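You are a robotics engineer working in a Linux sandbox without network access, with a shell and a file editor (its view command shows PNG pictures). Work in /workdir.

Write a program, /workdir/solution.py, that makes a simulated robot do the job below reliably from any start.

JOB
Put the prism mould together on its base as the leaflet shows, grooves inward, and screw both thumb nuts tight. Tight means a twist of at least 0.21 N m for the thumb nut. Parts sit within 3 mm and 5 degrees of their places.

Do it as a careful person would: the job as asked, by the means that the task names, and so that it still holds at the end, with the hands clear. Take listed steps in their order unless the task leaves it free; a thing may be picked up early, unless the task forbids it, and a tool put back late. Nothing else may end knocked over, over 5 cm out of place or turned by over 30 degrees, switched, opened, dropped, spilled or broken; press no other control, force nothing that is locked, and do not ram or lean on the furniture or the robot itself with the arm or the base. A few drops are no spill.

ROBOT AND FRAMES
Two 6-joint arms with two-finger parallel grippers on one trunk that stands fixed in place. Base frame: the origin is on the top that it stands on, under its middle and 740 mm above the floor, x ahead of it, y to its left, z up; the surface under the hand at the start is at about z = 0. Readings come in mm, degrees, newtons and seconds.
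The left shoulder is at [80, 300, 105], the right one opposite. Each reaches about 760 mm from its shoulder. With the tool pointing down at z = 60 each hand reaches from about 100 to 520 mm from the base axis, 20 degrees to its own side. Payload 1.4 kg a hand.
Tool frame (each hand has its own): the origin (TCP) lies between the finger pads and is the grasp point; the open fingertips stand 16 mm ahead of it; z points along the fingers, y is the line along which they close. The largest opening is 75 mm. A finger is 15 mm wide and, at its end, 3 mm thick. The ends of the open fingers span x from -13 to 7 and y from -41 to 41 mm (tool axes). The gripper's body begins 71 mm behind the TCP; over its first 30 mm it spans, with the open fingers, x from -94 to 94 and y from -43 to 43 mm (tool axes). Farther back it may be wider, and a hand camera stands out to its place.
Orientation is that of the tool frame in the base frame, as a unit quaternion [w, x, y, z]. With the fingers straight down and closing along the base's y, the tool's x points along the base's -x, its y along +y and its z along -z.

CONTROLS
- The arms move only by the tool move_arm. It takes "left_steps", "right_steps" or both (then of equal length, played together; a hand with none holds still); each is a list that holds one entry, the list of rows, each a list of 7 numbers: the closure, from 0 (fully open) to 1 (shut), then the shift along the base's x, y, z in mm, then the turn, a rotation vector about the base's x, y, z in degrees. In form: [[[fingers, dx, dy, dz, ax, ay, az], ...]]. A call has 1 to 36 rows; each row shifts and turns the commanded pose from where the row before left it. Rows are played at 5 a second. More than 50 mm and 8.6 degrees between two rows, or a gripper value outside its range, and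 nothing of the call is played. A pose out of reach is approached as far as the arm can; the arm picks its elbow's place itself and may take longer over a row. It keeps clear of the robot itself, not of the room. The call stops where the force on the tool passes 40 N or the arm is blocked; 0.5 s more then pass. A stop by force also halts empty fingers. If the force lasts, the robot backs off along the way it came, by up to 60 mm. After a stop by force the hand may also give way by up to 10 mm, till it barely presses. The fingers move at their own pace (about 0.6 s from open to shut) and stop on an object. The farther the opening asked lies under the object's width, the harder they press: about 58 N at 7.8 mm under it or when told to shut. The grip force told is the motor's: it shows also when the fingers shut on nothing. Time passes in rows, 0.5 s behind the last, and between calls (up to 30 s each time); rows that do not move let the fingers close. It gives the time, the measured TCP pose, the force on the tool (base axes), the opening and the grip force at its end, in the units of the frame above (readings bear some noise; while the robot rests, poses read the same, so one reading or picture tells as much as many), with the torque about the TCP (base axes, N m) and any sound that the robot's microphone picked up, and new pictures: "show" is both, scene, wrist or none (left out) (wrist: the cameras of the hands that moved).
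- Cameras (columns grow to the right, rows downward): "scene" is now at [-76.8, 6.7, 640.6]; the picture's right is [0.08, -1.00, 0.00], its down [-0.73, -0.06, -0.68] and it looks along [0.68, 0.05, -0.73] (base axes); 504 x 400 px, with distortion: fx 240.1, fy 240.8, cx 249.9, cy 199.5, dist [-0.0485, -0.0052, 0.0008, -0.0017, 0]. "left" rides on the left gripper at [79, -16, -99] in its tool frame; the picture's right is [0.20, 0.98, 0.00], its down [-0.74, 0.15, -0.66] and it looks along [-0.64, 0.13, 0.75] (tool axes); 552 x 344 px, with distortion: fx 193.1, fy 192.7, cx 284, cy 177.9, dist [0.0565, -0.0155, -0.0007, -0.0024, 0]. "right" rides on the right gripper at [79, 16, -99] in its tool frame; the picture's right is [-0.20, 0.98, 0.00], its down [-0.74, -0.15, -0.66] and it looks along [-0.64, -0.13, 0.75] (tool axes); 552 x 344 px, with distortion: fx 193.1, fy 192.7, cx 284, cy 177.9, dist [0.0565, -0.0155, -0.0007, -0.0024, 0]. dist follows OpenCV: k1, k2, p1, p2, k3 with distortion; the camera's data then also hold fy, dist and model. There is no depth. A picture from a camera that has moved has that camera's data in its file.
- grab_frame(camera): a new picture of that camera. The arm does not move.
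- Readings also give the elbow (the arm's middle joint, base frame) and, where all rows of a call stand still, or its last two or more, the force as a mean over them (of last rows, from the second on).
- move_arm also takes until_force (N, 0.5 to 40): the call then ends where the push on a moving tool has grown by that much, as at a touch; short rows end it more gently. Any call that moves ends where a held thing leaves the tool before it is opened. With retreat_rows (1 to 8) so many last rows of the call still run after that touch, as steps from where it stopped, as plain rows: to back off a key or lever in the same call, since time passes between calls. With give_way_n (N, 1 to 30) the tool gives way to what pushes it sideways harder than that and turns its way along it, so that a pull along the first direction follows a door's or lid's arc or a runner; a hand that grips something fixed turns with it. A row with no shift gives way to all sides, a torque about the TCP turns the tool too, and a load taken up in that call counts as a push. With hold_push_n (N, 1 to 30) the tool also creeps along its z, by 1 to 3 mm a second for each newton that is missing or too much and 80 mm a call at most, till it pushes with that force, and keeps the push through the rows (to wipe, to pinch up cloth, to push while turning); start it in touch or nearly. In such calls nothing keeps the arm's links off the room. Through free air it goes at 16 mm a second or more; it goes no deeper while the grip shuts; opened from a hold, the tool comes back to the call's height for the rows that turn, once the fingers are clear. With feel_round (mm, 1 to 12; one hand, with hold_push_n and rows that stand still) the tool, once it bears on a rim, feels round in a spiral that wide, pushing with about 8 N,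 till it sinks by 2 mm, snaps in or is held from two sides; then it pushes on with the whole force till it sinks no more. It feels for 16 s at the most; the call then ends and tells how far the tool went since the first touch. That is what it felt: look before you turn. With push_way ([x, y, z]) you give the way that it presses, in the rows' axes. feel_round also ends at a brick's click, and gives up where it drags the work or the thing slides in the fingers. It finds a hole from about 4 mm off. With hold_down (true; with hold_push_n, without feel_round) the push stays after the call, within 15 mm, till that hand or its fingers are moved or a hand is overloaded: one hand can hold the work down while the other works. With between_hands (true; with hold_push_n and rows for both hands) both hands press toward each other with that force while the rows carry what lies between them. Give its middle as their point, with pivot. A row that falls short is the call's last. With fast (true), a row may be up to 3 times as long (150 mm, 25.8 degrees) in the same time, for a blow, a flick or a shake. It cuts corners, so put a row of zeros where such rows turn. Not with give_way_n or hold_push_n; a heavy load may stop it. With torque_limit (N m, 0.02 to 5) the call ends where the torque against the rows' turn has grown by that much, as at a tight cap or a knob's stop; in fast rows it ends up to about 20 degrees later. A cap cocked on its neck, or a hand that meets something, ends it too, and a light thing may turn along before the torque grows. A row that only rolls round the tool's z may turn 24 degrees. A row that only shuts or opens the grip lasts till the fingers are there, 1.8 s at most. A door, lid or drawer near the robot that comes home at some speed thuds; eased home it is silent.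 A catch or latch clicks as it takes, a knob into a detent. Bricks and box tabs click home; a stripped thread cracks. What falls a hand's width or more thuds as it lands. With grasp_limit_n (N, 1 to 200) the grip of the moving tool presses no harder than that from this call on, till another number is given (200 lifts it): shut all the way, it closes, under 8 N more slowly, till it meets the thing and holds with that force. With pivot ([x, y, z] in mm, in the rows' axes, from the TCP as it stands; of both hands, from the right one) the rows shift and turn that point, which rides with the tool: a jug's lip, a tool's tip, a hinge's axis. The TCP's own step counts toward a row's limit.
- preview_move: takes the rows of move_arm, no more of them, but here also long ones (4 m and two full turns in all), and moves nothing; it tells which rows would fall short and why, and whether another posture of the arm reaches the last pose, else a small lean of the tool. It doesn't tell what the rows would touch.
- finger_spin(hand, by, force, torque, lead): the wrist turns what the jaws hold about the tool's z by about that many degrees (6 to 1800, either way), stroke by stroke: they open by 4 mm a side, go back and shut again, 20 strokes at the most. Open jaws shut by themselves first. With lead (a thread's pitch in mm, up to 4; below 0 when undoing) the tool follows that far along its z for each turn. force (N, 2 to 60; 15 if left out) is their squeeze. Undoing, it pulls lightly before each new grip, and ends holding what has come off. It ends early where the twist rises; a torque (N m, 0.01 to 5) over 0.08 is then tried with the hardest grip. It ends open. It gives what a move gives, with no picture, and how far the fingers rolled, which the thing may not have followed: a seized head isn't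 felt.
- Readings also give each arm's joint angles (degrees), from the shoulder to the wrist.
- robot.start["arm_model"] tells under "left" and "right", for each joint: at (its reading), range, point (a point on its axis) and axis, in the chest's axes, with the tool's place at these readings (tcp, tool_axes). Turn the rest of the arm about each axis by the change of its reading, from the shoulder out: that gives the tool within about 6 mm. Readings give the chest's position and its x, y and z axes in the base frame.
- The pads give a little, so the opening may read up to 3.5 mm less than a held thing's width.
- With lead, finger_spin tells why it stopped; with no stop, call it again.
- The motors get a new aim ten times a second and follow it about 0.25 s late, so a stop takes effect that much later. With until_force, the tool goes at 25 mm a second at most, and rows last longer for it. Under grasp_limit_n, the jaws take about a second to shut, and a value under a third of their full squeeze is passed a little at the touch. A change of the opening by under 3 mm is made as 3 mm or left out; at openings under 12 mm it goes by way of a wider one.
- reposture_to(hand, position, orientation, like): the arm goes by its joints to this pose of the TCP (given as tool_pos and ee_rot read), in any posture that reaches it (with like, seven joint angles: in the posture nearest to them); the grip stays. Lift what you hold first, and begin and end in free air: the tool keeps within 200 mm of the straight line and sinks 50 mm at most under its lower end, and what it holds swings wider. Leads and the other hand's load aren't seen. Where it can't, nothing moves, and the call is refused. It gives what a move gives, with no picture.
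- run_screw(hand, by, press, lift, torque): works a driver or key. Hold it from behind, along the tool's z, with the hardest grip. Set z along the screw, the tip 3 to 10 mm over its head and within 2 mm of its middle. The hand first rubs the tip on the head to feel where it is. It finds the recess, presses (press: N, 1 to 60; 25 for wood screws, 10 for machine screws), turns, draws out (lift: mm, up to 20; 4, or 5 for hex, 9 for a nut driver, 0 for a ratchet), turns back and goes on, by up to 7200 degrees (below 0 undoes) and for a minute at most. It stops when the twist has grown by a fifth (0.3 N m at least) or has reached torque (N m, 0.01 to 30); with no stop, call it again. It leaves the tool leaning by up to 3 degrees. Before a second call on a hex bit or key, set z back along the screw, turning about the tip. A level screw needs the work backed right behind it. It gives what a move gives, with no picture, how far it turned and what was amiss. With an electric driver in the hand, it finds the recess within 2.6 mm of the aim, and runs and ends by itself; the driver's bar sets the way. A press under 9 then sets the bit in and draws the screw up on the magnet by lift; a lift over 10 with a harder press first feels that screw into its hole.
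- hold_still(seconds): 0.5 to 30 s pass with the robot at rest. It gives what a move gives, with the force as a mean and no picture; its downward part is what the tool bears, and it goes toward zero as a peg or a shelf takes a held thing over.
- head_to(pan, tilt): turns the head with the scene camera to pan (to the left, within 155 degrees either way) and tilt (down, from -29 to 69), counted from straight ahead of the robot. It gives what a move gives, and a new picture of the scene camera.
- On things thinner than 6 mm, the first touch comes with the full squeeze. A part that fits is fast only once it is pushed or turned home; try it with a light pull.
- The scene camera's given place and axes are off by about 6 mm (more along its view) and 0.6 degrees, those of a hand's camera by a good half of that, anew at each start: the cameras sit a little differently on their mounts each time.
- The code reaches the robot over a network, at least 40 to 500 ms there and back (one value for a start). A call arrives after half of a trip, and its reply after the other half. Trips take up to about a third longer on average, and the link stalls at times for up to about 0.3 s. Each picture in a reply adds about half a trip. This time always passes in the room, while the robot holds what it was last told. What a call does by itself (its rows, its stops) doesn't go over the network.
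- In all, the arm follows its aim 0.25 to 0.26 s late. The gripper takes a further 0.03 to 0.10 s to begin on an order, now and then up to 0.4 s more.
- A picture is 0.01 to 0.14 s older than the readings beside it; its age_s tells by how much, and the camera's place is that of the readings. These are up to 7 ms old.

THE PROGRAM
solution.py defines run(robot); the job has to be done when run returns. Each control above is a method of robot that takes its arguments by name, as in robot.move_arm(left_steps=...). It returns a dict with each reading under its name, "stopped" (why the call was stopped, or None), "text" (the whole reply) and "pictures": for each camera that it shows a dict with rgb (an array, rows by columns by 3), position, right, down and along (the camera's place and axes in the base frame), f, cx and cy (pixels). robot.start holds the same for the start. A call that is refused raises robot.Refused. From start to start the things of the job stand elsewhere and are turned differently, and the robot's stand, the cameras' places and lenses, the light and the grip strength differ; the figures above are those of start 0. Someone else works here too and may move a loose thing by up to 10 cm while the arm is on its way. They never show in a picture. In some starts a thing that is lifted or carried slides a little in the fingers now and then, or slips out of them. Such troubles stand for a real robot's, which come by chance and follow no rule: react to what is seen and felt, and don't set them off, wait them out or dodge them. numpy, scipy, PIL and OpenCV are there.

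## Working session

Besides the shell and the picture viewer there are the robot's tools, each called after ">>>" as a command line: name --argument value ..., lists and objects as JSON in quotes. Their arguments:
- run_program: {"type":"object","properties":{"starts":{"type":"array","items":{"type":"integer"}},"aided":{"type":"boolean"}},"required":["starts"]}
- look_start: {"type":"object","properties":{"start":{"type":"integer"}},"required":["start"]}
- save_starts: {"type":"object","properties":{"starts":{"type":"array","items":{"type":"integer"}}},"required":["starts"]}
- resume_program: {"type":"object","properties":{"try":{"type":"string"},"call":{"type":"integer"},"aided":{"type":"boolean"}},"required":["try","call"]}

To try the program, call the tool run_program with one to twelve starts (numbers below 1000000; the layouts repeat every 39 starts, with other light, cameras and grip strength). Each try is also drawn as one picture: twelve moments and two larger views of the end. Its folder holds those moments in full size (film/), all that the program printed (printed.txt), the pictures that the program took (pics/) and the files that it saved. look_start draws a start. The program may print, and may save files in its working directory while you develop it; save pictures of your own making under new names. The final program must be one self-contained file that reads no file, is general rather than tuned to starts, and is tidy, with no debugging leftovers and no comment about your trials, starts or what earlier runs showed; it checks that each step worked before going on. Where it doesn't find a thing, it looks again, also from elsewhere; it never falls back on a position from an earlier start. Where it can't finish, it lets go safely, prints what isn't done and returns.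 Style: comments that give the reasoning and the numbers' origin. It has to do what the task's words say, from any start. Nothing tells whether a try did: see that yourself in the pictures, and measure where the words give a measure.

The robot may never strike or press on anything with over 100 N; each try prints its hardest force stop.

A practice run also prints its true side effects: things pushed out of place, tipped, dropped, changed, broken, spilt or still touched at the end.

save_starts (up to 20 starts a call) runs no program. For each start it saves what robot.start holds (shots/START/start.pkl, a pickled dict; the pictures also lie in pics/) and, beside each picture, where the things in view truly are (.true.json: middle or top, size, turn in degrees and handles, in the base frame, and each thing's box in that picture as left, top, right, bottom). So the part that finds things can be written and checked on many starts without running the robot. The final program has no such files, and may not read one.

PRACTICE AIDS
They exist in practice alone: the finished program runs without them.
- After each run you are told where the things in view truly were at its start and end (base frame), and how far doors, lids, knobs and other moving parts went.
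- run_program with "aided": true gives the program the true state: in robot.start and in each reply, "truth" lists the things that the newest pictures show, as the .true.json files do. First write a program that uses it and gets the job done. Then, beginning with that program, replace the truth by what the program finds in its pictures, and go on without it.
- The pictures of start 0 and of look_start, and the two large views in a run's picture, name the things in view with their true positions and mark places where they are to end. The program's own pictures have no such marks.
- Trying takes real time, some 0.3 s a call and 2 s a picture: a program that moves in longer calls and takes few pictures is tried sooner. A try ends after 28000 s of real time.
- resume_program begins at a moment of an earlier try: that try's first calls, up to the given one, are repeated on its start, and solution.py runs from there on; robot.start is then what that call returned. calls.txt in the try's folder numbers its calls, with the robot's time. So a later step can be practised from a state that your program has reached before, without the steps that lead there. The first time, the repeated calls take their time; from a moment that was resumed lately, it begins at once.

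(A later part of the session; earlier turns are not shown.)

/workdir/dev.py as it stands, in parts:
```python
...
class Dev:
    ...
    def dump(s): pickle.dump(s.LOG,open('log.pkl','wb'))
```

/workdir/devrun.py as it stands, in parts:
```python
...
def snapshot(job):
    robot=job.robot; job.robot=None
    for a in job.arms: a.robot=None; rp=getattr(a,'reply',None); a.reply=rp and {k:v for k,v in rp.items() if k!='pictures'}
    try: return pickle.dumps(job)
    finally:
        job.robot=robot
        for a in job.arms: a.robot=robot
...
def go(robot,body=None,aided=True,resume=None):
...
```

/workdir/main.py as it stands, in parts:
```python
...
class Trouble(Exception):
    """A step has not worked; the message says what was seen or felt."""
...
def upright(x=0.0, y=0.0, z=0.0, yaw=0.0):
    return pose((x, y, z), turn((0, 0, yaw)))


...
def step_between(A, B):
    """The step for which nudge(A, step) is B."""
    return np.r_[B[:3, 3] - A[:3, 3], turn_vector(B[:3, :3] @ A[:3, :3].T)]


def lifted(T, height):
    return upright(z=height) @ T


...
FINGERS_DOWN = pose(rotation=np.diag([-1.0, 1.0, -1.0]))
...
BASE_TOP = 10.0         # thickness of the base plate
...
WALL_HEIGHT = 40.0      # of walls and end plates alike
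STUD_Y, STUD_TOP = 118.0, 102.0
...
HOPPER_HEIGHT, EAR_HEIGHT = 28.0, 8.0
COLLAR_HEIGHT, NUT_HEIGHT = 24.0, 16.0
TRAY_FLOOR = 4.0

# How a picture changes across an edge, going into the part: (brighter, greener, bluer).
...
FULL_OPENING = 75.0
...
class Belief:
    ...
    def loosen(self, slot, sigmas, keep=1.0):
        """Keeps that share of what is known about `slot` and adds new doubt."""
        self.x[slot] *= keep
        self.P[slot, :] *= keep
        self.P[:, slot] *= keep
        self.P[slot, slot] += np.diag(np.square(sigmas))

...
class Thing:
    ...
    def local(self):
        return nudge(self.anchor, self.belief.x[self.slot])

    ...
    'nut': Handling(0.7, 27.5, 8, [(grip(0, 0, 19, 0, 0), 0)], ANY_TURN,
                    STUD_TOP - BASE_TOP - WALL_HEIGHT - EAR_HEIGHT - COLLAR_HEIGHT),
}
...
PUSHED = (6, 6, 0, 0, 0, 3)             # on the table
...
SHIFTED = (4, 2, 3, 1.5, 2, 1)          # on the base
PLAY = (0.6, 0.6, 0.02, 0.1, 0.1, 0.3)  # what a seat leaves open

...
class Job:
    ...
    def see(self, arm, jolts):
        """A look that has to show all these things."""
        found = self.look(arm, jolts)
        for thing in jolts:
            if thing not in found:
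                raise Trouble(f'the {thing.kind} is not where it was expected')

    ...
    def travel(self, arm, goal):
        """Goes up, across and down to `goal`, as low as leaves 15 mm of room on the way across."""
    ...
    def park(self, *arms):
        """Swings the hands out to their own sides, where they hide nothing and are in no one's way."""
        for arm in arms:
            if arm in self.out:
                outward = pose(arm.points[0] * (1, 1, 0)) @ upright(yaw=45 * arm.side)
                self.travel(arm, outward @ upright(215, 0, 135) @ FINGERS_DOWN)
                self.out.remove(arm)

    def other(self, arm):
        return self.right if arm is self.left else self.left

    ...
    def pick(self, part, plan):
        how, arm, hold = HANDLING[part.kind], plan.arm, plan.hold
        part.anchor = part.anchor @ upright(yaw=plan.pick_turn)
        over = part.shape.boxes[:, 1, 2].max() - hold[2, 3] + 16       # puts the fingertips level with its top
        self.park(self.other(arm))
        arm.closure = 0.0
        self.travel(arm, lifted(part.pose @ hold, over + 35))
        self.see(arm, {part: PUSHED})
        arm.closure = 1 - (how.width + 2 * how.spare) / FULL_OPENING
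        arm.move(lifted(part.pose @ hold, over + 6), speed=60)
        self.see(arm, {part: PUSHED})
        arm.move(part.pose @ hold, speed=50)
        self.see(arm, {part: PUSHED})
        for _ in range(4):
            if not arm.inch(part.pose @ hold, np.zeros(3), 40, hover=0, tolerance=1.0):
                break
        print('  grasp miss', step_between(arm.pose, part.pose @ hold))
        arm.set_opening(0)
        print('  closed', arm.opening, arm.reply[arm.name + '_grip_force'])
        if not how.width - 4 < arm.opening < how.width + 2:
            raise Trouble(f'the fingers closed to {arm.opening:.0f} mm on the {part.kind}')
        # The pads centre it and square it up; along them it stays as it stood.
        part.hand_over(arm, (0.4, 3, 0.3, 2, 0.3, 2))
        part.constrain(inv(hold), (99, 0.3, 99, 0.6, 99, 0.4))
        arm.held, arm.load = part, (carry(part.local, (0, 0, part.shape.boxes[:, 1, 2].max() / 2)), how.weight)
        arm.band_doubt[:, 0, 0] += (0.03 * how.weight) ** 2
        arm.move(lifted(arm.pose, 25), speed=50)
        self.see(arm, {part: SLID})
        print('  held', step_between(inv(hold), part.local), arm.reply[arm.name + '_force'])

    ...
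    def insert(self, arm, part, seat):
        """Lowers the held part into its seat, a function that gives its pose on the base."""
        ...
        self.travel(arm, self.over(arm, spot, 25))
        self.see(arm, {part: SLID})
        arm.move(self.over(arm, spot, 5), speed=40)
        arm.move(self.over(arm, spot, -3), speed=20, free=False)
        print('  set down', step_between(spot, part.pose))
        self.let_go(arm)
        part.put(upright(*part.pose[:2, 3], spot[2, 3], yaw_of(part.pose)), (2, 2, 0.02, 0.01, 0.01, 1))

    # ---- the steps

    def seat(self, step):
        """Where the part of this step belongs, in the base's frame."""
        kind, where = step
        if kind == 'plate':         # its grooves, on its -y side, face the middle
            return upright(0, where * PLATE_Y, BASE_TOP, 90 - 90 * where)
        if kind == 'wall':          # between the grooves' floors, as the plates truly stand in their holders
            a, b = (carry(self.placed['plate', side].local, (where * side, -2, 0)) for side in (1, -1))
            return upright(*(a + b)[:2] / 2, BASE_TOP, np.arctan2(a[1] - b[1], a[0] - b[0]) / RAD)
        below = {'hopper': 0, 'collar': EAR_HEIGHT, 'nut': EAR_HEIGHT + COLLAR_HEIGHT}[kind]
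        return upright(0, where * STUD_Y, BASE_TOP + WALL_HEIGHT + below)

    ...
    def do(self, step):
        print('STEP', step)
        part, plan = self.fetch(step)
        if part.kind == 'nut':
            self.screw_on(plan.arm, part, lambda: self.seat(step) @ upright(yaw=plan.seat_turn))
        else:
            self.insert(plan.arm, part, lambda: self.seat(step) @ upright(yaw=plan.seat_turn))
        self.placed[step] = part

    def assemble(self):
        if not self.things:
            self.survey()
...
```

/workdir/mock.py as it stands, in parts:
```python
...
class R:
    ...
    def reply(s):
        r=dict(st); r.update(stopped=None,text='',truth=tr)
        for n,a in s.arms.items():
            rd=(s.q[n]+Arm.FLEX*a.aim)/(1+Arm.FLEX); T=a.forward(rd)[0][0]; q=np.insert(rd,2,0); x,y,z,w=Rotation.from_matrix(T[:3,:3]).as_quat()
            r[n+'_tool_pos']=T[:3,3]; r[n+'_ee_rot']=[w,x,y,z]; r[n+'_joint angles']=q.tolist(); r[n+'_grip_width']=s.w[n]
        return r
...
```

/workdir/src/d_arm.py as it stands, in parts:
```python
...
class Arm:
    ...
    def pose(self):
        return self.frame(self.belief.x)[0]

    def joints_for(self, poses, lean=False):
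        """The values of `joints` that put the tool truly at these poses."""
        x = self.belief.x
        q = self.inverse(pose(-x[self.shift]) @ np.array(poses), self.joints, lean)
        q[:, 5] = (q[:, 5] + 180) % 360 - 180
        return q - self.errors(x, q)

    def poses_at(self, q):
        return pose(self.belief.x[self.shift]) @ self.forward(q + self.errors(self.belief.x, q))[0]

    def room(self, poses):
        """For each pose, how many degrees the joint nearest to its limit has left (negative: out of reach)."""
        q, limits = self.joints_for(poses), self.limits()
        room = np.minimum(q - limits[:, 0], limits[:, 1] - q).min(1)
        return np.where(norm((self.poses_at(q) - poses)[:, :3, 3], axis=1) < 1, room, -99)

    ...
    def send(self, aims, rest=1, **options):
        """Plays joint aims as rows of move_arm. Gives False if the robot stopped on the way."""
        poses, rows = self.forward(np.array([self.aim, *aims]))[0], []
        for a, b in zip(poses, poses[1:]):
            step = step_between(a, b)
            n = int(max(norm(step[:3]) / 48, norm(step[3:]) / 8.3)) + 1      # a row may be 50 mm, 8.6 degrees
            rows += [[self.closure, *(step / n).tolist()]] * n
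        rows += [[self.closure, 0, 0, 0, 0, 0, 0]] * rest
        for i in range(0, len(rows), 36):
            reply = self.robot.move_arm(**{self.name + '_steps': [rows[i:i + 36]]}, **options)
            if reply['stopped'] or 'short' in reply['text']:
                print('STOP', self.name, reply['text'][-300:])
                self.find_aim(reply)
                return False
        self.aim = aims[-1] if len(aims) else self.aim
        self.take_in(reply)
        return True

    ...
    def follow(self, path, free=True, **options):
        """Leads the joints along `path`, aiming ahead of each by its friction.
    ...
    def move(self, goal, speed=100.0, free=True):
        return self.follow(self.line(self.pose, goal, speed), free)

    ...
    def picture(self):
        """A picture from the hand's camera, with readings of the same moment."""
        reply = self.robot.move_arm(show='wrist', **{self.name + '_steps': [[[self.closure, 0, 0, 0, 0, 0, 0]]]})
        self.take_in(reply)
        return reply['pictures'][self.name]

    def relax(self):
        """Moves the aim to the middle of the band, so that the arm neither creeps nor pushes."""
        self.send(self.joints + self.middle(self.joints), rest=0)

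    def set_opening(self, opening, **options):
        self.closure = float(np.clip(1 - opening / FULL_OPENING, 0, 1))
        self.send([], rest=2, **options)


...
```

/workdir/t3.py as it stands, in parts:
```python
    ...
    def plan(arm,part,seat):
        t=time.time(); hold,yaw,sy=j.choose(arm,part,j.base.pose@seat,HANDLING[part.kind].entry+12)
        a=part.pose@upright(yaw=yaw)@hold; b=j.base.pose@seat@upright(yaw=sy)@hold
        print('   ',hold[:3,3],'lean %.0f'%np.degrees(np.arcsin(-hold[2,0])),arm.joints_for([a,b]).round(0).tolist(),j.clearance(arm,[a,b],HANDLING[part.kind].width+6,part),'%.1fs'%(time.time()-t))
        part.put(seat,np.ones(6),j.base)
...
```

>>> resume_program --try "011_start0" --call 316 --aided true

```text
start 0: the program ran to its end; ended at 940 s after 89 calls; force stops 0; side effects: none; picture: runs/012_start0/film.png
truly, at the start (base frame, mm): prism mould base middle [336.0, 44.0, 51.0], turned -91.0 degrees; mould wall middle [290.0, 326.0, 24.0], turned -90.0 degrees; mould wall middle [340.0, 334.0, 24.0], turned -90.0 degrees; mould wall middle [390.0, 326.0, 24.0], turned -90.0 degrees; mould wall middle [440.0, 334.0, 24.0], turned -90.0 degrees; grooved end plate middle [240.0, 330.0, 24.0], turned 0.0 degrees; grooved end plate middle [238.0, -280.0, 24.0], turned 0.0 degrees; filling hopper middle [398.0, -280.0, 18.0], turned -90.0 degrees; spacer collar middle [283.0, -180.0, 16.0], turned -90.0 degrees; spacer collar middle [283.0, -245.0, 16.0], turned -90.0 degrees; thumb nut middle [283.0, -315.0, 12.0], turned -90.0 degrees; thumb nut middle [283.0, -380.0, 12.0], turned -90.0 degrees; wall tray middle [345.0, 330.0, 6.0], turned -90.0 degrees; hopper tray middle [345.0, -280.0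, 6.0], turned -90.0 degrees; prism mould leaflet middle [606.0, 36.0, 133.0], turned -90.0 degrees
truly, at the end (base frame, mm): prism mould base middle [336.0, 44.0, 51.0], turned -91.0 degrees; mould wall middle [361.0, 43.0, 30.0], turned 89.0 degrees; mould wall middle [311.0, 45.0, 30.0], turned 89.0 degrees; mould wall middle [411.0, 43.0, 30.0], turned 89.0 degrees; mould wall middle [261.0, 47.0, 30.0], turned 89.0 degrees; grooved end plate middle [338.0, 130.0, 30.0], turned 89.0 degrees; grooved end plate middle [334.0, -42.0, 30.0], turned -91.0 degrees; filling hopper middle [336.0, 44.0, 68.0], turned -91.0 degrees; spacer collar middle [334.0, -75.0, 69.0], turned 173.0 degrees; spacer collar middle [339.0, 162.0, 79.0], turned 40.0 degrees; thumb nut middle [334.0, -74.0, 89.0], turned -22.0 degrees; thumb nut middle [283.0, -380.0, 12.0], turned -90.0 degrees; wall tray middle [345.0, 330.0, 6.0], turned -90.0 degrees; hopper tray middle [345.0, -280.0, 6.0], turned -90.0 degrees; prism mould leaflet middle [606.0, 36.0, 133.0], turned -90.0 degrees
truly, parts that move: chest of test sheets this monday drawer slides from 0 (shut) to 260 (open) mm: 0 at the start, 0 to 0 on the way, 0 at the end
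-230.0]
chest position: [-0.2, 0.0, 104.9]
chest axes: [[1.0, 0.0, 0.0], [0.0, 1.0, 0.0], [0.0, 0.0, 1.0]]
head pan, tilt: [4.6, 47.2]
stopped in row 33 (right hand): the held thing left the tool; the commanded pose is now the measured one
    w 26.5 0.0 44.5 F [-1.2, -0.7, -0.9] T [0.02, -0.01, -0.02] lag [-0.03 -0.16  0.59 -0.15  0.38  0.59] off [ -6.82  18.92 -13.08]
CALL 385
    [11 c387 t891 r] [-0.3  0.3  0.2 -0.1 -0.1  0. ] | b260:0.84 p104:0.72 p128:0.83 w70:0.85 w71:0.73 w43:0.66 h479:0.54 c33:0.75 c33:0.46 n62:0.75
   truth  [([336.0, 44.0, 51.0], -91.0, 0), ([334.0, -74.0, 89.0], -22.0, 0), ([283.0, -380.0, 12.0], -90.0, 0)]
  stroke 11 32 nut z 82.1791971658435 off [ -1.08  -3.93 -14.07]
    w 27.8 27.3 10.2 F [2.5, 1.2, 2.7] T [0.09, -0.03, 0.09] lag [-0.18  1.17 -0.69  0.45 -0.56 -1.94] off [  2.02  -1.86 -15.76]
CALL 391
    [12 c393 t911 r] [-0.4  0.8  0.2 -0.1 -0.1  0.1] | b251:0.84 p103:0.73 p127:0.84 w69:0.77 w70:0.72 w44:0.68 h473:0.53 c33:0.76 c32:0.46 n62:0.76
   truth  [([336.0, 44.0, 51.0], -91.0, 0), ([334.0, -74.0, 89.0], -22.0, 0), ([283.0, -380.0, 12.0], -90.0, 0)]
  stroke 12 32 nut z 82.15996648177939 off [  0.73  -0.31 -16.05]
   TEXT 395 move_arm ['stopped in row 19 (right hand): the held thing left the tool; the commanded pose is now the measured one']
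STOP right .9]
right joints allow a turn about the tool's z of: [120.0, -120.0]
chest position: [-0.2, 0.0, 104.9]
chest axes: [[1.0, 0.0, 0.0], [0.0, 1.0, 0.0], [0.0, 0.0, 1.0]]
head pan, tilt: [4.6, 47.2]
stopped in row 19 (right hand): the held thing left the tool; the commanded pose is now the measured one
    w 27.3 0.0 16.0 F [-0.2, -0.1, -0.3] T [0.0, -0.02, -0.08] lag [ 0.16  0.14  0.15 -0.49  0.1   0.66] off [-17.99  -9.99 -18.38]
    [13 c400 t927 r] [ 0.1  0.2  0.1 -0.1 -0.1  0.1] | b251:0.84 p102:0.69 p125:0.85 w69:0.74 w70:0.71 w42:0.75 h469:0.54 c33:0.81 c32:0.42 n62:0.76
   truth  [([336.0, 44.0, 51.0], -91.0, 0), ([334.0, -74.0, 89.0], -20.0, 0), ([283.0, -380.0, 12.0], -90.0, 0)]
  stroke 13 32 nut z 82.18559568894977 off [ -0.24  -0.85 -14.82]
    w 27.6 27.3 10.9 F [2.0, 1.1, 1.1] T [0.03, -0.06, 0.11] lag [-0.38  1.32 -0.84  0.72  0.12 -1.69] off [  1.33   0.04 -15.74]
    [14 c405 t940 r] [ 0.1 -0.  -0.4 -0.5 -0.3  0.1] | b87:0.85 p111:0.83 w23:0.83 w43:0.83 w23:0.59 w35:0.77 h332:0.69 c31:0.55 n66:0.81
   truth  [([336.0, 44.0, 51.0], -91.0, 0), ([334.0, -74.0, 89.0], -22.0, 0), ([283.0, -380.0, 12.0], -90.0, 0)]
real s 626.8514995574951 cpu 13.22017626
```

```bash
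cd /workdir; cut -c1-220 runs/012_start0/printed.txt | grep -v "^    \["
```

```text
   truth  [([336.0, 44.0, 51.0], -91.0, 0), ([334.0, -74.0, 98.0], -151.0, 0), ([283.0, -380.0, 12.0], -90.0, 0)]
  stroke 0 32 nut z 89.76125664465184 off [ 1.66  0.12 -4.02]
    w 26.8 25.2 11.2 F [1.1, 1.3, 0.0] T [0.04, -0.07, 0.02] lag [-0.36  1.57 -0.22  0.04 -0.58 -1.82] off [ 0.4   0.16 -3.83]
   truth  [([336.0, 44.0, 51.0], -91.0, 0), ([334.0, -74.0, 97.0], -8.0, 0), ([283.0, -380.0, 12.0], -90.0, 0)]
  stroke 1 32 nut z 88.94431703511201 off [-0.52  1.26 -8.87]
    w 26.3 25.7 8.7 F [1.8, 1.3, 0.5] T [0.04, -0.09, 0.05] lag [-0.49  1.49 -0.52  0.41 -0.24 -1.71] off [ 0.82 -0.84 -7.53]
   truth  [([336.0, 44.0, 51.0], -91.0, 0), ([334.0, -74.0, 96.0], 127.0, 0), ([283.0, -380.0, 12.0], -90.0, 0)]
  stroke 2 32 nut z 88.13639843519682 off [-0.61  1.14 -9.14]
    w 26.5 25.7 8.6 F [2.5, 1.0, 0.1] T [0.08, -0.09, 0.08] lag [-0.55  1.47 -0.39  0.32 -0.04 -1.57] off [ 0.86 -0.51 -8.01]
   truth  [([336.0, 44.0, 51.0], -91.0, 0), ([334.0, -74.0, 95.0], -99.0, 0), ([283.0, -380.0, 12.0], -90.0, 0)]
  stroke 3 32 nut z 87.47174982054082 off [ 0.45  0.78 -9.2 ]
    w 26.5 25.7 8.0 F [1.9, 1.2, 0.2] T [0.09, -0.09, 0.07] lag [-0.3   1.42 -0.27  0.27 -0.64 -1.51] off [ 1.11 -0.65 -8.38]
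   truth  [([336.0, 44.0, 51.0], -91.0, 0), ([334.0, -74.0, 94.0], 37.0, 0), ([283.0, -380.0, 12.0], -90.0, 0)]
  stroke 4 32 nut z 87.39093500050201 off [  0.99   1.19 -10.93]
    w 26.5 25.7 8.1 F [1.6, 1.2, 0.8] T [0.03, -0.07, 0.06] lag [-0.55  1.15 -0.03  0.18 -0.11 -1.75] off [ 1.02 -0.48 -9.37]
   truth  [([336.0, 44.0, 51.0], -91.0, 0), ([334.0, -74.0, 94.0], 172.0, 0), ([283.0, -380.0, 12.0], -90.0, 0)]
  stroke 5 32 nut z 86.51860516830129 off [  1.65  -0.12 -12.36]
    w 26.5 25.7 7.4 F [2.3, 1.8, 0.3] T [0.06, -0.1, 0.06] lag [-0.32  0.86 -0.13  0.41 -0.87 -1.67] off [  1.56  -1.17 -10.86]
   truth  [([336.0, 44.0, 51.0], -91.0, 0), ([334.0, -74.0, 93.0], -53.0, 0), ([283.0, -380.0, 12.0], -90.0, 0)]
  stroke 6 32 nut z 85.58722451231834 off [  0.73  -0.43 -12.12]
    w 26.5 25.7 7.4 F [1.6, 0.6, 0.7] T [0.02, -0.12, 0.07] lag [-0.58  0.86  0.12  0.19  0.03 -1.83] off [  0.9    0.06 -10.84]
   truth  [([336.0, 44.0, 51.0], -91.0, 0), ([334.0, -74.0, 92.0], 82.0, 0), ([283.0, -380.0, 12.0], -90.0, 0)]
  stroke 7 32 nut z 84.58722397207745 off [  1.52  -1.46 -13.6 ]
    w 26.5 25.7 7.3 F [0.8, 0.2, 0.4] T [0.03, -0.11, 0.07] lag [-0.68  0.92 -0.17  0.64  0.43 -1.87] off [  0.35   2.03 -12.02]
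   truth  [([336.0, 44.0, 51.0], -91.0, 0), ([334.0, -74.0, 91.0], -143.0, 0), ([283.0, -380.0, 12.0], -90.0, 0)]
  stroke 8 32 nut z 84.07301667296751 off [  2.    -1.11 -13.67]
    w 26.5 25.7 7.2 F [2.2, 0.1, 0.6] T [0.06, -0.11, 0.04] lag [-0.71  0.73  0.06  0.53  0.45 -1.54] off [  0.26   2.27 -12.44]
CALL 372
   truth  [([336.0, 44.0, 51.0], -91.0, 0), ([334.0, -74.0, 91.0], -8.0, 0), ([283.0, -380.0, 12.0], -90.0, 0)]
  stroke 9 32 nut z 83.27595107688799 off [  1.77  -2.27 -14.54]
    w 26.5 25.7 6.5 F [2.1, -0.6, 1.2] T [0.02, -0.1, 0.1] lag [-0.66  0.82 -0.06  0.51  0.58 -1.7 ] off [  0.42   2.22 -13.08]
CALL 378
   truth  [([336.0, 44.0, 51.0], -91.0, 0), ([334.0, -74.0, 90.0], 128.0, 0), ([283.0, -380.0, 12.0], -90.0, 0)]
  stroke 10 32 nut z 82.72226377915985 off [  2.52  -2.04 -14.91]
   TEXT 382 move_arm ['stopped in row 33 (right hand): the held thing left the tool; the commanded pose is now the measured one']
STOP right 0.0]
right joints allow a turn about the tool's z of: [10.0, -230.0]
chest position: [-0.2, 0.0, 104.9]
chest axes: [[1.0, 0.0, 0.0], [0.0, 1.0, 0.0], [0.0, 0.0, 1.0]]
head pan, tilt: [4.6, 47.2]
stopped in row 33 (right hand): the held thing left the tool; the commanded pose is now the measured one
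    w 26.5 0.0 44.5 F [-1.2, -0.7, -0.9] T [0.02, -0.01, -0.02] lag [-0.03 -0.16  0.59 -0.15  0.38  0.59] off [ -6.82  18.92 -13.08]
CALL 385
   truth  [([336.0, 44.0, 51.0], -91.0, 0), ([334.0, -74.0, 89.0], -22.0, 0), ([283.0, -380.0, 12.0], -90.0, 0)]
  stroke 11 32 nut z 82.1791971658435 off [ -1.08  -3.93 -14.07]
    w 27.8 27.3 10.2 F [2.5, 1.2, 2.7] T [0.09, -0.03, 0.09] lag [-0.18  1.17 -0.69  0.45 -0.56 -1.94] off [  2.02  -1.86 -15.76]
CALL 391
   truth  [([336.0, 44.0, 51.0], -91.0, 0), ([334.0, -74.0, 89.0], -22.0, 0), ([283.0, -380.0, 12.0], -90.0, 0)]
  stroke 12 32 nut z 82.15996648177939 off [  0.73  -0.31 -16.05]
   TEXT 395 move_arm ['stopped in row 19 (right hand): the held thing left the tool; the commanded pose is now the measured one']
STOP right .9]
right joints allow a turn about the tool's z of: [120.0, -120.0]
chest position: [-0.2, 0.0, 104.9]
chest axes: [[1.0, 0.0, 0.0], [0.0, 1.0, 0.0], [0.0, 0.0, 1.0]]
head pan, tilt: [4.6, 47.2]
stopped in row 19 (right hand): the held thing left the tool; the commanded pose is now the measured one
    w 27.3 0.0 16.0 F [-0.2, -0.1, -0.3] T [0.0, -0.02, -0.08] lag [ 0.16  0.14  0.15 -0.49  0.1   0.66] off [-17.99  -9.99 -18.38]
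   truth  [([336.0, 44.0, 51.0], -91.0, 0), ([334.0, -74.0, 89.0], -20.0, 0), ([283.0, -380.0, 12.0], -90.0, 0)]
  stroke 13 32 nut z 82.18559568894977 off [ -0.24  -0.85 -14.82]
    w 27.6 27.3 10.9 F [2.0, 1.1, 1.1] T [0.03, -0.06, 0.11] lag [-0.38  1.32 -0.84  0.72  0.12 -1.69] off [  1.33   0.04 -15.74]
   truth  [([336.0, 44.0, 51.0], -91.0, 0), ([334.0, -74.0, 89.0], -22.0, 0), ([283.0, -380.0, 12.0], -90.0, 0)]
real s 626.8514995574951 cpu 13.22017626
```

```bash
cd /workdir; python - <<'E'
p='src/b_shapes.py'; s=open(p).read()
s=s.replace("COLLAR_HEIGHT, NUT_HEIGHT = 24.0, 16.0\n","COLLAR_HEIGHT, NUT_HEIGHT = 24.0, 16.0\nTHREAD, PITCH = 8.0, 1.25       # a nut slides down the stud's plain tip and has this far left to be screwed\n")
open(p,'w').write(s)
p='src/f_job.py'; s=open(p).read()
s=s.replace("""                    STUD_TOP - BASE_TOP - WALL_HEIGHT - EAR_HEIGHT - COLLAR_HEIGHT),""","""                    STUD_TOP - BASE_TOP - WALL_HEIGHT - EAR_HEIGHT - COLLAR_HEIGHT - THREAD),""")
s=s.replace("""        below = {'hopper': 0, 'collar': EAR_HEIGHT, 'nut': EAR_HEIGHT + COLLAR_HEIGHT}[kind]""","""        below = {'hopper': 0, 'collar': EAR_HEIGHT, 'nut': EAR_HEIGHT + COLLAR_HEIGHT + THREAD}[kind]""")
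s=s.replace("""        if part.kind == 'nut':
            self.screw_on(plan.arm, part, lambda: self.seat(step) @ upright(yaw=plan.seat_turn))
        else:
            self.insert(plan.arm, part, lambda: self.seat(step) @ upright(yaw=plan.seat_turn))
        self.placed[step] = part
""","""        self.insert(plan.arm, part, lambda: self.seat(step) @ upright(yaw=plan.seat_turn))
        self.placed[step] = part
        if part.kind == 'nut':
            self.run_down(plan.arm, part)
""")
s=s.replace("""    # ---- the steps
""","""    # ---- screwing

    def arc(self, arm, nut):
        \"\"\"Joint angles, 7.5 degrees apart, for the longest clockwise turn that the hand can make about a nut.\"\"\"
        centre = upright(*nut.pose[:2, 3], NUT_SEAT + 18)
        poses = np.array([centre @ upright(yaw=yaw) @ FINGERS_DOWN for yaw in np.arange(0, 360, 7.5)])
        q, fits = arm.joints_for(poses), arm.room(poses) > 0.5
        runs = [list(run) for ok, run in itertools.groupby(np.argsort(q[:, 5]), lambda i: fits[i]) if ok]
        return q[max(runs, key=len, default=[])]

    def wind_back(self, arm, nut):
        \"\"\"Takes the open hand round the nut to where a stroke begins and looks; gives that stroke.\"\"\"
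        path = self.arc(arm, nut)
        arm.follow([*path[path[:, 5] < arm.joints[5]][::-1], path[0]])
        self.see(arm, {self.base: PUSHED, nut: (0, 0, 3, 0, 0, 0)})
        return self.arc(arm, nut)

    def reach_round(self, arm, nut):
        path = self.arc(arm, nut)
        goal = arm.poses_at(path[:1])[0]
        arm.closure = 1 - ROUND_NUT / FULL_OPENING
        self.park(self.other(arm))
        self.travel(arm, lifted(goal, 35))
        self.see(arm, {self.base: PUSHED, nut: (0, 0, 3, 0, 0, 0)})
        arm.move(arm.poses_at(self.arc(arm, nut)[:1])[0], speed=40)

    def run_down(self, arm, nut):
        \"\"\"Screws a nut down to just above its collar.

        Tightened alone, it would tip the hopper about the end plate and lift the other ear by 9 mm.
        \"\"\"
        self.reach_round(arm, nut)
        for _ in range(40):
            path = self.wind_back(arm, nut)
            angle = (nut.local[2, 3] - NUT_SEAT - 0.8) / PITCH * 360
            print('  stroke', len(path), 'nut', nut.local[2, 3], 'off', step_between(arm.pose, nut.pose)[:3])
            if angle < 60:
                return
            arm.set_opening(0, grasp_limit_n=20)
            before = arm.joints[5]
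            arm.follow(path[:int(angle / 7.5) + 1], free=False, torque_limit=0.3)
            print('    w', arm.opening, arm.reply[arm.name + '_force'], arm.reply[arm.name + '_torque'], arm.lag)
            nut.anchor = lifted(nut.anchor, -(arm.joints[5] - before) / 360 * PITCH)
            self.belief.loosen(nut.slot, (0.05, 0.05, 0.2, 0, 0, 0))
            arm.closure = 1 - ROUND_NUT / FULL_OPENING
            arm.relax()
        raise Trouble('a nut does not go down its thread')

    # ---- the steps
""")
s=s.replace("""PLAY = (0.6,""","""ROUND_NUT = 44.0        # the opening at which the fingers go round a nut
NUT_SEAT = BASE_TOP + WALL_HEIGHT + EAR_HEIGHT + COLLAR_HEIGHT
PLAY = (0.6,""")
s=s.replace("        arm.set_opening(0)\n        print('  closed'","        arm.set_opening(0, grasp_limit_n=200)\n        print('  closed'")
open(p,'w').write(s)
p='src/d_arm.py'; s=open(p).read()
s=s.replace("print('STOP', self.name, reply['text'][-300:])","print('STOP', self.name, reply['stopped'], reply[self.name + '_torque'], reply[self.name + '_joint angles'])")
open(p,'w').write(s)
E
sh build.sh
cat > exp.py <<'E'
from main import *
import devrun, pickle
from dv import *
def tr(job,tag=''):
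    print('   truth',tag,[(t['name'][-3:],t['centre'][2],t['yaw']) for t in job.robot.truth if t['name'] in('thumb nut','prism mould base','spacer collar','filling hopper')])
def snap(self,name):
    pickle.dump(dict(job=devrun.snapshot(self),call=self.robot.n),open('looks/step_%s.pkl'%name,'wb')); print('CALL',name,self.robot.n)
def body(self):
    arm=self.right
    arm.move(lifted(arm.pose,35),speed=50)
    self.do(('nut',1)); tr(self); snap(self,'b')
    arm=self.left; nut=self.placed['nut',1]
    for k in range(3):
        path=self.wind_back(arm,nut); tr(self)
        arm.set_opening(0,grasp_limit_n=200)
        fine=np.array([np.interp(np.arange(0,len(path)-1,.4),np.arange(len(path)),c) for c in path.T]).T
        done=arm.follow(fine,free=False,torque_limit=0.15)
        arm.picture(); r=arm.reply; print(done,r['left_torque'],r['left_force'],arm.lag,arm.joints); tr(self)
        if not done: break
        arm.closure=1-ROUND_NUT/75; arm.relax()
    snap(self,'c')
E
cat > solution.py <<'E'
import sys; sys.path.insert(0,'/workdir')
import devrun, exp
def run(robot): devrun.go(robot,exp.body,resume='/workdir/runs/012_start0/looks/step_x8.pkl')
E
```

```text
(no output)
```

>>> resume_program --try "012_start0" --call 372 --aided true

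```text
start 0: the program ran to its end; ended at 1770 s after 255 calls; force stops 0; side effects: none; picture: runs/013_start0/film.png
truly, at the start (base frame, mm): prism mould base middle [336.0, 44.0, 51.0], turned -91.0 degrees; mould wall middle [290.0, 326.0, 24.0], turned -90.0 degrees; mould wall middle [340.0, 334.0, 24.0], turned -90.0 degrees; mould wall middle [390.0, 326.0, 24.0], turned -90.0 degrees; mould wall middle [440.0, 334.0, 24.0], turned -90.0 degrees; grooved end plate middle [240.0, 330.0, 24.0], turned 0.0 degrees; grooved end plate middle [238.0, -280.0, 24.0], turned 0.0 degrees; filling hopper middle [398.0, -280.0, 18.0], turned -90.0 degrees; spacer collar middle [283.0, -180.0, 16.0], turned -90.0 degrees; spacer collar middle [283.0, -245.0, 16.0], turned -90.0 degrees; thumb nut middle [283.0, -315.0, 12.0], turned -90.0 degrees; thumb nut middle [283.0, -380.0, 12.0], turned -90.0 degrees; wall tray middle [345.0, 330.0, 6.0], turned -90.0 degrees; hopper tray middle [345.0, -280.0, 6.0], turned -90.0 degrees; prism mould leaflet middle [606.0, 36.0, 133.0], turned -90.0 degrees
truly, at the end (base frame, mm): prism mould base middle [336.0, 44.0, 51.0], turned -91.0 degrees; mould wall middle [361.0, 43.0, 30.0], turned 89.0 degrees; mould wall middle [311.0, 45.0, 30.0], turned 89.0 degrees; mould wall middle [411.0, 43.0, 30.0], turned 89.0 degrees; mould wall middle [261.0, 46.0, 30.0], turned 89.0 degrees; grooved end plate middle [338.0, 130.0, 30.0], turned 89.0 degrees; grooved end plate middle [334.0, -42.0, 30.0], turned -91.0 degrees; filling hopper middle [336.0, 45.0, 64.0], turned -91.0 degrees; spacer collar middle [334.0, -74.0, 70.0], turned 174.0 degrees; spacer collar middle [339.0, 162.0, 70.0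], turned 40.0 degrees; thumb nut middle [334.0, -74.0, 91.0], turned -8.0 degrees; thumb nut middle [339.0, 162.0, 98.0], turned -24.0 degrees; wall tray middle [345.0, 330.0, 6.0], turned -90.0 degrees; hopper tray middle [345.0, -280.0, 6.0], turned -90.0 degrees; prism mould leaflet middle [606.0, 36.0, 133.0], turned -90.0 degrees; chest of test sheets this monday drawer middle [375.0, -766.0, 24.0], slid to 0.0 (shut 0.0, open 260.0)
truly, parts that move: chest of test sheets this monday drawer slides from 0 (shut) to 260 (open) mm: 0 at the start, 0 to 0 on the way, 0 at the end; chest of test sheets this tuesday drawer slides from 0 (shut) to 260 (open) mm: 0 at the start, 0 to 0 on the way, 0 at the end
0.04, -0.04] [-1.27 -0.71  1.5  -0.28  0.56 -1.2 ]
    [49 c599 t1656 l] [-0.   0.4 -0.4 -0.1  0.1  0.1] | b220:0.85 p96:0.85 p66:0.79 w49:0.87 w44:0.86 w11:0.88 h393:0.84 c10:0.78 c41:0.79 n12:0.90 n66:0.81
  stroke 32 nut 88.7166311147074 off [  1.75   3.36 -11.93]
    w 25.5 [2.1, 2.4, 3.7] [0.02, -0.01, -0.05] [-1.49 -1.08  1.52 -0.44  0.67 -1.23]
    [50 c604 t1676 l] [-0.1 -0.5 -0.6  0.   0.1 -0.1] | b222:0.85 p96:0.84 p67:0.79 w49:0.85 w43:0.88 w10:0.89 h387:0.84 c10:0.85 c42:0.80 n13:0.90 n66:0.79
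  stroke 32 nut 88.6563098707935 off [  2.08   2.89 -10.94]
    w 25.5 [2.6, 1.0, 1.8] [0.01, 0.01, -0.09] [-1.48 -0.76  1.39 -0.12  0.07 -1.25]
    [51 c609 t1697 l] [ 0.   0.3 -0.4 -0.1  0.1  0. ] | b220:0.85 p98:0.86 p67:0.77 w34:0.86 w37:0.87 w10:0.85 h383:0.84 c11:0.85 c42:0.73 n13:0.90 n60:0.78
  stroke 32 nut 88.58337839935473 off [  2.76   1.19 -11.08]
    w 25.5 [1.9, -0.3, 2.1] [-0.02, -0.01, -0.03] [-1.27 -1.16  1.74 -0.3  -0.2  -1.31]
    [52 c614 t1717 l] [-0.1  0.5 -0.4 -0.   0.1  0.1] | b221:0.85 p96:0.85 p65:0.81 w49:0.86 w44:0.87 w11:0.89 h382:0.84 c42:0.79 n11:0.90 n65:0.82
  stroke 32 nut 88.86087475966741 off [  1.26   1.69 -10.45]
    w 25.5 [2.7, 0.3, 0.9] [-0.01, 0.0, 0.01] [-1.43 -0.94  1.8  -0.47  0.09 -1.02]
    [53 c619 t1738 l] [-0.  -0.6 -0.3 -0.1  0.  -0.1] | b222:0.85 p95:0.86 p64:0.81 w50:0.86 w47:0.88 h376:0.84 c42:0.78 n11:0.90 n61:0.87
  stroke 32 nut 88.6395077572676 off [  0.56   1.32 -10.7 ]
    w 25.5 [2.3, 0.3, 1.5] [-0.01, -0.01, -0.05] [-1.45 -1.03  1.95 -0.68 -0.25 -1.21]
    [54 c624 t1758 l] [-0.1 -0.2 -0.4 -0.   0.1 -0.1] | b221:0.85 p95:0.86 p65:0.81 w46:0.86 w42:0.88 h379:0.85 c42:0.77 n10:0.90 n62:0.82
  stroke 32 nut 88.6734584798496 off [  1.24   1.54 -10.46]
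    w 25.5 [2.2, -0.6, 0.9] [-0.01, -0.04, -0.04] [-1.34 -0.89  1.84 -0.52 -0.49 -1.58]
Traceback (most recent call last):
  File "/workdir/devrun.py", line 59, in go
    JOB[0]=job; (body or Job.assemble)(job)
                ~~~~~~~~~~~~~~~~~~~~~~^^^^^
  File "/workdir/exp.py", line 11, in body
    self.do(('nut',1)); tr(self); snap(self,'b')
    ~~~~~~~^^^^^^^^^^^
  File "/workdir/devrun.py", line 46, in do
    _do(self,step)
    ~~~^^^^^^^^^^^
  File "/workdir/main.py", line 1217, in do
    self.run_down(plan.arm, part)
    ~~~~~~~~~~~~~^^^^^^^^^^^^^^^^
  File "/workdir/main.py", line 1179, in run_down
    raise Trouble('a nut does not go down its thread')
main.Trouble: a nut does not go down its thread
real s 1763.7904217243195 cpu 71.437092203
```

```bash
cd /workdir; cut -c1-200 runs/013_start0/printed.txt | grep -v "^    \[\|inch"
```

```text
CALL 373 t 840.9
STEP ('nut', 1)
choose left nut 0 1093.0149326518606 0.2240372925216967
choose right nut 0 0.004856088732263638 1093.0218712952444
choose right nut 0 0.004856088732263638 0.006936902076010606
      jolt nut [-1.98 -2.43 -0.   -0.   -0.   -1.62] 24.5 31.1
  grasp miss [-0.97 -0.21 -0.78  0.22  0.06 -0.02]
  closed 25.2 58.2
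  held [0.97 0.12 1.   0.22 0.19 0.01] [0.4, -0.5, 0.6]
   TEXT 387 move_arm ['stopped in row 25 (right hand): the held thing left the tool; the commanded pose is now the measured one']
STOP right stopped in row 25 (right hand): the held thing left the tool; the commanded pose is now the measured one [-0.02, 0.04, 0.0] [80.5, 12.4, 0.0, 109.1, 58.3, 88.9, -1.1]
      jolt nut [ 1.49  0.5  21.87  0.53 -0.92  0.01] -7.4 15.1
  set down [-1.21  2.47 -3.6   0.69 -0.17 -0.38]
choose left nut 0 0.024036299586251218 0.22299305224896837
  grasp miss [-0.75  0.15  0.42 -0.   -0.01 -0.02]
  closed 26.8 57.7
  held [ 0.46  0.12 -0.68  0.26  0.02  0.01] [0.5, 0.1, -0.8]
  align [ 0.01  1.25  8.06 -0.06  0.03  0.1 ] short [ 0.11  0.31 -0.15 -0.1   0.01  0.19]
  align [-0.58 -0.28  5.25 -0.63 -0.86  2.25] short [ 0.01  0.03  0.01  0.03  0.02 -0.11]
  touch [-0.76 -0.01 -5.54  0.38  1.03  1.84]
  entered [-11.71 -11.71] [ 0.7  -0.14  0.29 -0.3  -0.02  0.25] [3.7, -1.8, 1.0]
  down [-1.1 -1.1] [ 0.01  0.11 -1.1  -0.24 -0.05  0.08] [-0.4, 0.7, 3.7]
  placed [-0.01 -0.12 -0.    0.01  0.01  0.01] 0.8795564537925504
  stroke 32 nut 89.99634078297366 off [-0.84 -0.71 -9.71]
    w 25.5 [2.5, -0.5, 0.5] [-0.04, 0.0, -0.26] [-0.9   1.57 -1.19  1.08 -0.26 -3.02]
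  stroke 32 nut 89.49960418496892 off [ -0.09   1.21 -11.24]
   TEXT 435 move_arm ['stopped in row 24 (left hand): the held thing left the tool; the commanded pose is now the measured one']
STOP left stopped in row 24 (left hand): the held thing left the tool; the commanded pose is now the measured one [-0.02, -0.01, -0.01] [20.4, 13.3, 0.0, 94.3, 64.8, 88.7, 35.1]
    w 0.0 [0.6, 0.1, -0.6] [-0.03, 0.02, -0.02] [-0.75 -0.    0.33 -0.4   0.06 -0.58]
  stroke 32 nut 89.38967215731465 off [  2.25   3.02 -11.28]
    w 25.5 [2.7, 3.2, 2.4] [-0.03, -0.02, -0.06] [-0.95  0.64 -0.74  0.75  1.81 -1.07]
  stroke 32 nut 89.41764558911919 off [  3.15   4.04 -10.4 ]
    w 25.5 [3.0, 2.3, 3.0] [-0.04, 0.01, -0.03] [-0.82  0.64 -0.72  0.65  1.18 -1.31]
  stroke 32 nut 89.2494068850889 off [  2.94   3.77 -11.03]
    w 25.5 [2.5, 2.4, 2.8] [-0.06, 0.0, -0.05] [-0.85  0.8  -0.97  1.09  1.39 -1.19]
  stroke 32 nut 89.29690108088636 off [  1.54   3.7  -10.52]
    w 25.5 [2.2, 2.2, 1.8] [-0.06, 0.03, 0.0] [-0.98  0.56 -0.52  0.43  1.67 -0.84]
  stroke 32 nut 89.14543094272817 off [  3.02   3.28 -10.31]
    w 25.5 [2.1, 2.5, 1.3] [-0.04, -0.03, -0.04] [-1.08  0.73 -0.57  0.64  1.86 -1.26]
  stroke 32 nut 89.22663500798258 off [  2.81   4.1  -10.54]
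    w 25.5 [3.0, 2.2, 2.3] [-0.01, -0.05, -0.02] [-1.03  0.56 -0.45  0.64  1.48 -1.05]
  stroke 32 nut 89.09614342297111 off [  2.25   3.89 -11.09]
    w 25.5 [2.7, 2.7, 1.2] [0.02, -0.03, -0.04] [-1.06  0.58 -0.63  0.89  1.67 -0.99]
  stroke 32 nut 89.0354799692816 off [  2.92   3.35 -10.5 ]
    w 25.5 [3.4, 2.3, 1.9] [-0.02, 0.0, -0.01] [-1.1   0.5  -0.29  0.69  1.66 -1.27]
  stroke 32 nut 88.9234377928095 off [  2.59   3.75 -10.32]
    w 25.5 [3.2, 2.6, 1.5] [-0.08, -0.04, -0.04] [-1.06  0.35  0.    0.48  1.55 -1.05]
  stroke 32 nut 88.9219356431397 off [  2.41   3.27 -11.01]
    w 25.5 [2.7, 1.5, 2.6] [-0.07, 0.06, -0.06] [-1.2   0.32 -0.09  0.64  1.3  -1.4 ]
  stroke 32 nut 88.96743050186966 off [  1.31   3.5  -10.17]
    w 25.5 [3.1, 2.1, 2.1] [0.0, 0.01, -0.06] [-1.1   0.21  0.38 -0.04  1.29 -1.06]
  stroke 32 nut 89.04294375781934 off [  2.26   4.49 -10.75]
    w 25.5 [2.9, 1.1, 2.6] [-0.05, 0.03, -0.03] [-1.16  0.06  0.28  0.13  1.09 -0.96]
  stroke 32 nut 88.90614593850155 off [  3.39   2.74 -10.17]
    w 25.5 [1.5, 2.1, 1.2] [-0.04, 0.04, -0.01] [-1.02  0.51  0.    0.68  0.69 -1.11]
  stroke 32 nut 89.0349818434746 off [  2.34   2.07 -11.34]
    w 25.5 [2.3, 3.0, 2.8] [-0.08, 0.0, -0.02] [-1.2   0.25  0.14  0.47  0.89 -1.35]
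  stroke 32 nut 88.84844833074746 off [  1.81   2.87 -11.21]
    w 25.5 [2.3, 1.4, 1.4] [-0.01, -0.02, -0.03] [-1.19  0.02  0.31  0.37  0.67 -1.47]
  stroke 32 nut 88.84951833899078 off [  1.81   3.01 -10.49]
    w 25.5 [2.5, 2.0, 0.9] [-0.02, -0.03, -0.01] [-1.31  0.4   0.11  0.62  1.17 -1.27]
  stroke 32 nut 88.81132683026665 off [  1.93   2.42 -11.17]
    w 25.5 [2.6, 2.0, 1.7] [-0.08, -0.04, -0.06] [-1.28  0.06  0.3   0.57  0.41 -1.38]
  stroke 32 nut 88.8233696876627 off [  1.74   2.88 -10.73]
    w 25.5 [2.3, 0.9, 2.0] [0.0, -0.04, -0.02] [-1.45  0.02  0.51  0.35  0.88 -1.35]
  stroke 32 nut 88.72742214513204 off [  1.35   2.46 -11.07]
    w 25.5 [2.3, 1.3, 1.7] [0.0, -0.01, -0.01] [-1.25 -0.04  0.48  0.25  0.68 -1.28]
  stroke 32 nut 88.814338600095 off [  1.27   2.77 -10.73]
    w 25.5 [2.7, 1.9, 1.5] [-0.05, 0.03, -0.04] [-1.44  0.22  0.34  0.32  0.74 -1.41]
  stroke 32 nut 88.6526951479493 off [  1.96   2.12 -10.71]
    w 25.5 [1.4, -0.5, 0.8] [0.04, -0.01, -0.02] [-1.2   0.05  0.44  0.37 -0.   -1.63]
  stroke 32 nut 88.62936268729663 off [  0.58   1.83 -10.87]
    w 25.5 [2.4, 0.3, 1.1] [-0.02, 0.02, -0.05] [-1.34 -0.05  0.72 -0.1   0.47 -1.58]
  stroke 32 nut 88.5936742207732 off [  2.     2.05 -11.19]
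    w 25.5 [1.9, 1.1, 1.2] [-0.03, 0.01, -0.06] [-1.5  -0.29  0.84  0.    0.51 -1.59]
  stroke 32 nut 88.67678575614612 off [  1.72   2.88 -11.19]
    w 25.5 [2.0, 1.0, 1.1] [0.02, -0.02, -0.03] [-1.39 -0.5   0.95 -0.15  0.14 -1.84]
  stroke 32 nut 88.75613932435398 off [  1.96   2.63 -10.84]
    w 25.5 [2.3, 1.5, 1.7] [0.01, -0.02, -0.04] [-1.51 -0.38  0.87  0.1   0.64 -1.54]
  stroke 32 nut 88.7752938265913 off [ 2.81  2.77 -9.86]
    w 25.5 [2.0, 0.7, 2.2] [-0.04, -0.02, -0.05] [-1.39 -0.64  1.38 -0.3   0.13 -1.55]
  stroke 32 nut 88.61454519031908 off [  1.95   3.6  -11.04]
    w 25.5 [2.8, 1.7, 2.2] [-0.05, 0.03, -0.04] [-1.63 -0.57  1.2  -0.06  0.69 -1.37]
  stroke 32 nut 88.75094428303368 off [  2.24   4.19 -10.14]
    w 25.5 [1.9, 0.5, 1.2] [0.0, -0.01, -0.01] [-1.51 -0.52  1.34 -0.17  0.88 -1.14]
  stroke 32 nut 88.70521588899048 off [  1.71   3.18 -11.32]
    w 25.5 [2.8, 1.2, 1.8] [0.0, -0.05, -0.01] [-1.45 -0.69  1.28 -0.36  0.58 -1.36]
  stroke 32 nut 88.71896115350981 off [  2.14   3.67 -10.83]
    w 25.5 [2.5, 1.5, 1.9] [-0.08, 0.0, -0.05] [-1.29 -0.95  1.65 -0.52  0.51 -0.87]
  stroke 32 nut 88.76765898578304 off [  2.49   3.21 -10.81]
    w 25.5 [2.7, 1.2, 1.7] [-0.05, -0.02, -0.03] [-1.56 -0.74  1.4  -0.22  1.04 -1.14]
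  stroke 32 nut 88.67991240359488 off [  2.24   3.19 -10.55]
    w 25.5 [2.7, 1.2, 2.1] [0.0, 0.04, -0.04] [-1.27 -0.71  1.5  -0.28  0.56 -1.2 ]
  stroke 32 nut 88.7166311147074 off [  1.75   3.36 -11.93]
    w 25.5 [2.1, 2.4, 3.7] [0.02, -0.01, -0.05] [-1.49 -1.08  1.52 -0.44  0.67 -1.23]
  stroke 32 nut 88.6563098707935 off [  2.08   2.89 -10.94]
    w 25.5 [2.6, 1.0, 1.8] [0.01, 0.01, -0.09] [-1.48 -0.76  1.39 -0.12  0.07 -1.25]
  stroke 32 nut 88.58337839935473 off [  2.76   1.19 -11.08]
    w 25.5 [1.9, -0.3, 2.1] [-0.02, -0.01, -0.03] [-1.27 -1.16  1.74 -0.3  -0.2  -1.31]
  stroke 32 nut 88.86087475966741 off [  1.26   1.69 -10.45]
    w 25.5 [2.7, 0.3, 0.9] [-0.01, 0.0, 0.01] [-1.43 -0.94  1.8  -0.47  0.09 -1.02]
  stroke 32 nut 88.6395077572676 off [  0.56   1.32 -10.7 ]
    w 25.5 [2.3, 0.3, 1.5] [-0.01, -0.01, -0.05] [-1.45 -1.03  1.95 -0.68 -0.25 -1.21]
  stroke 32 nut 88.6734584798496 off [  1.24   1.54 -10.46]
    w 25.5 [2.2, -0.6, 0.9] [-0.01, -0.04, -0.04] [-1.34 -0.89  1.84 -0.52 -0.49 -1.58]
Traceback (most recent call last):
  File "/workdir/devrun.py", line 59, in go
    JOB[0]=job; (body or Job.assemble)(job)
                ~~~~~~~~~~~~~~~~~~~~~~^^^^^
  File "/workdir/exp.py", line 11, in body
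    self.do(('nut',1)); tr(self); snap(self,'b')
    ~~~~~~~^^^^^^^^^^^
  File "/workdir/devrun.py", line 46, in do
    _do(self,step)
    ~~~^^^^^^^^^^^
  File "/workdir/main.py", line 1217, in do
    self.run_down(plan.arm, part)
    ~~~~~~~~~~~~~^^^^^^^^^^^^^^^^
  File "/workdir/main.py", line 1179, in run_down
    raise Trouble('a nut does not go down its thread')
main.Trouble: a nut does not go down its thread
real s 1763.7904217243195 cpu 71.437092203
```

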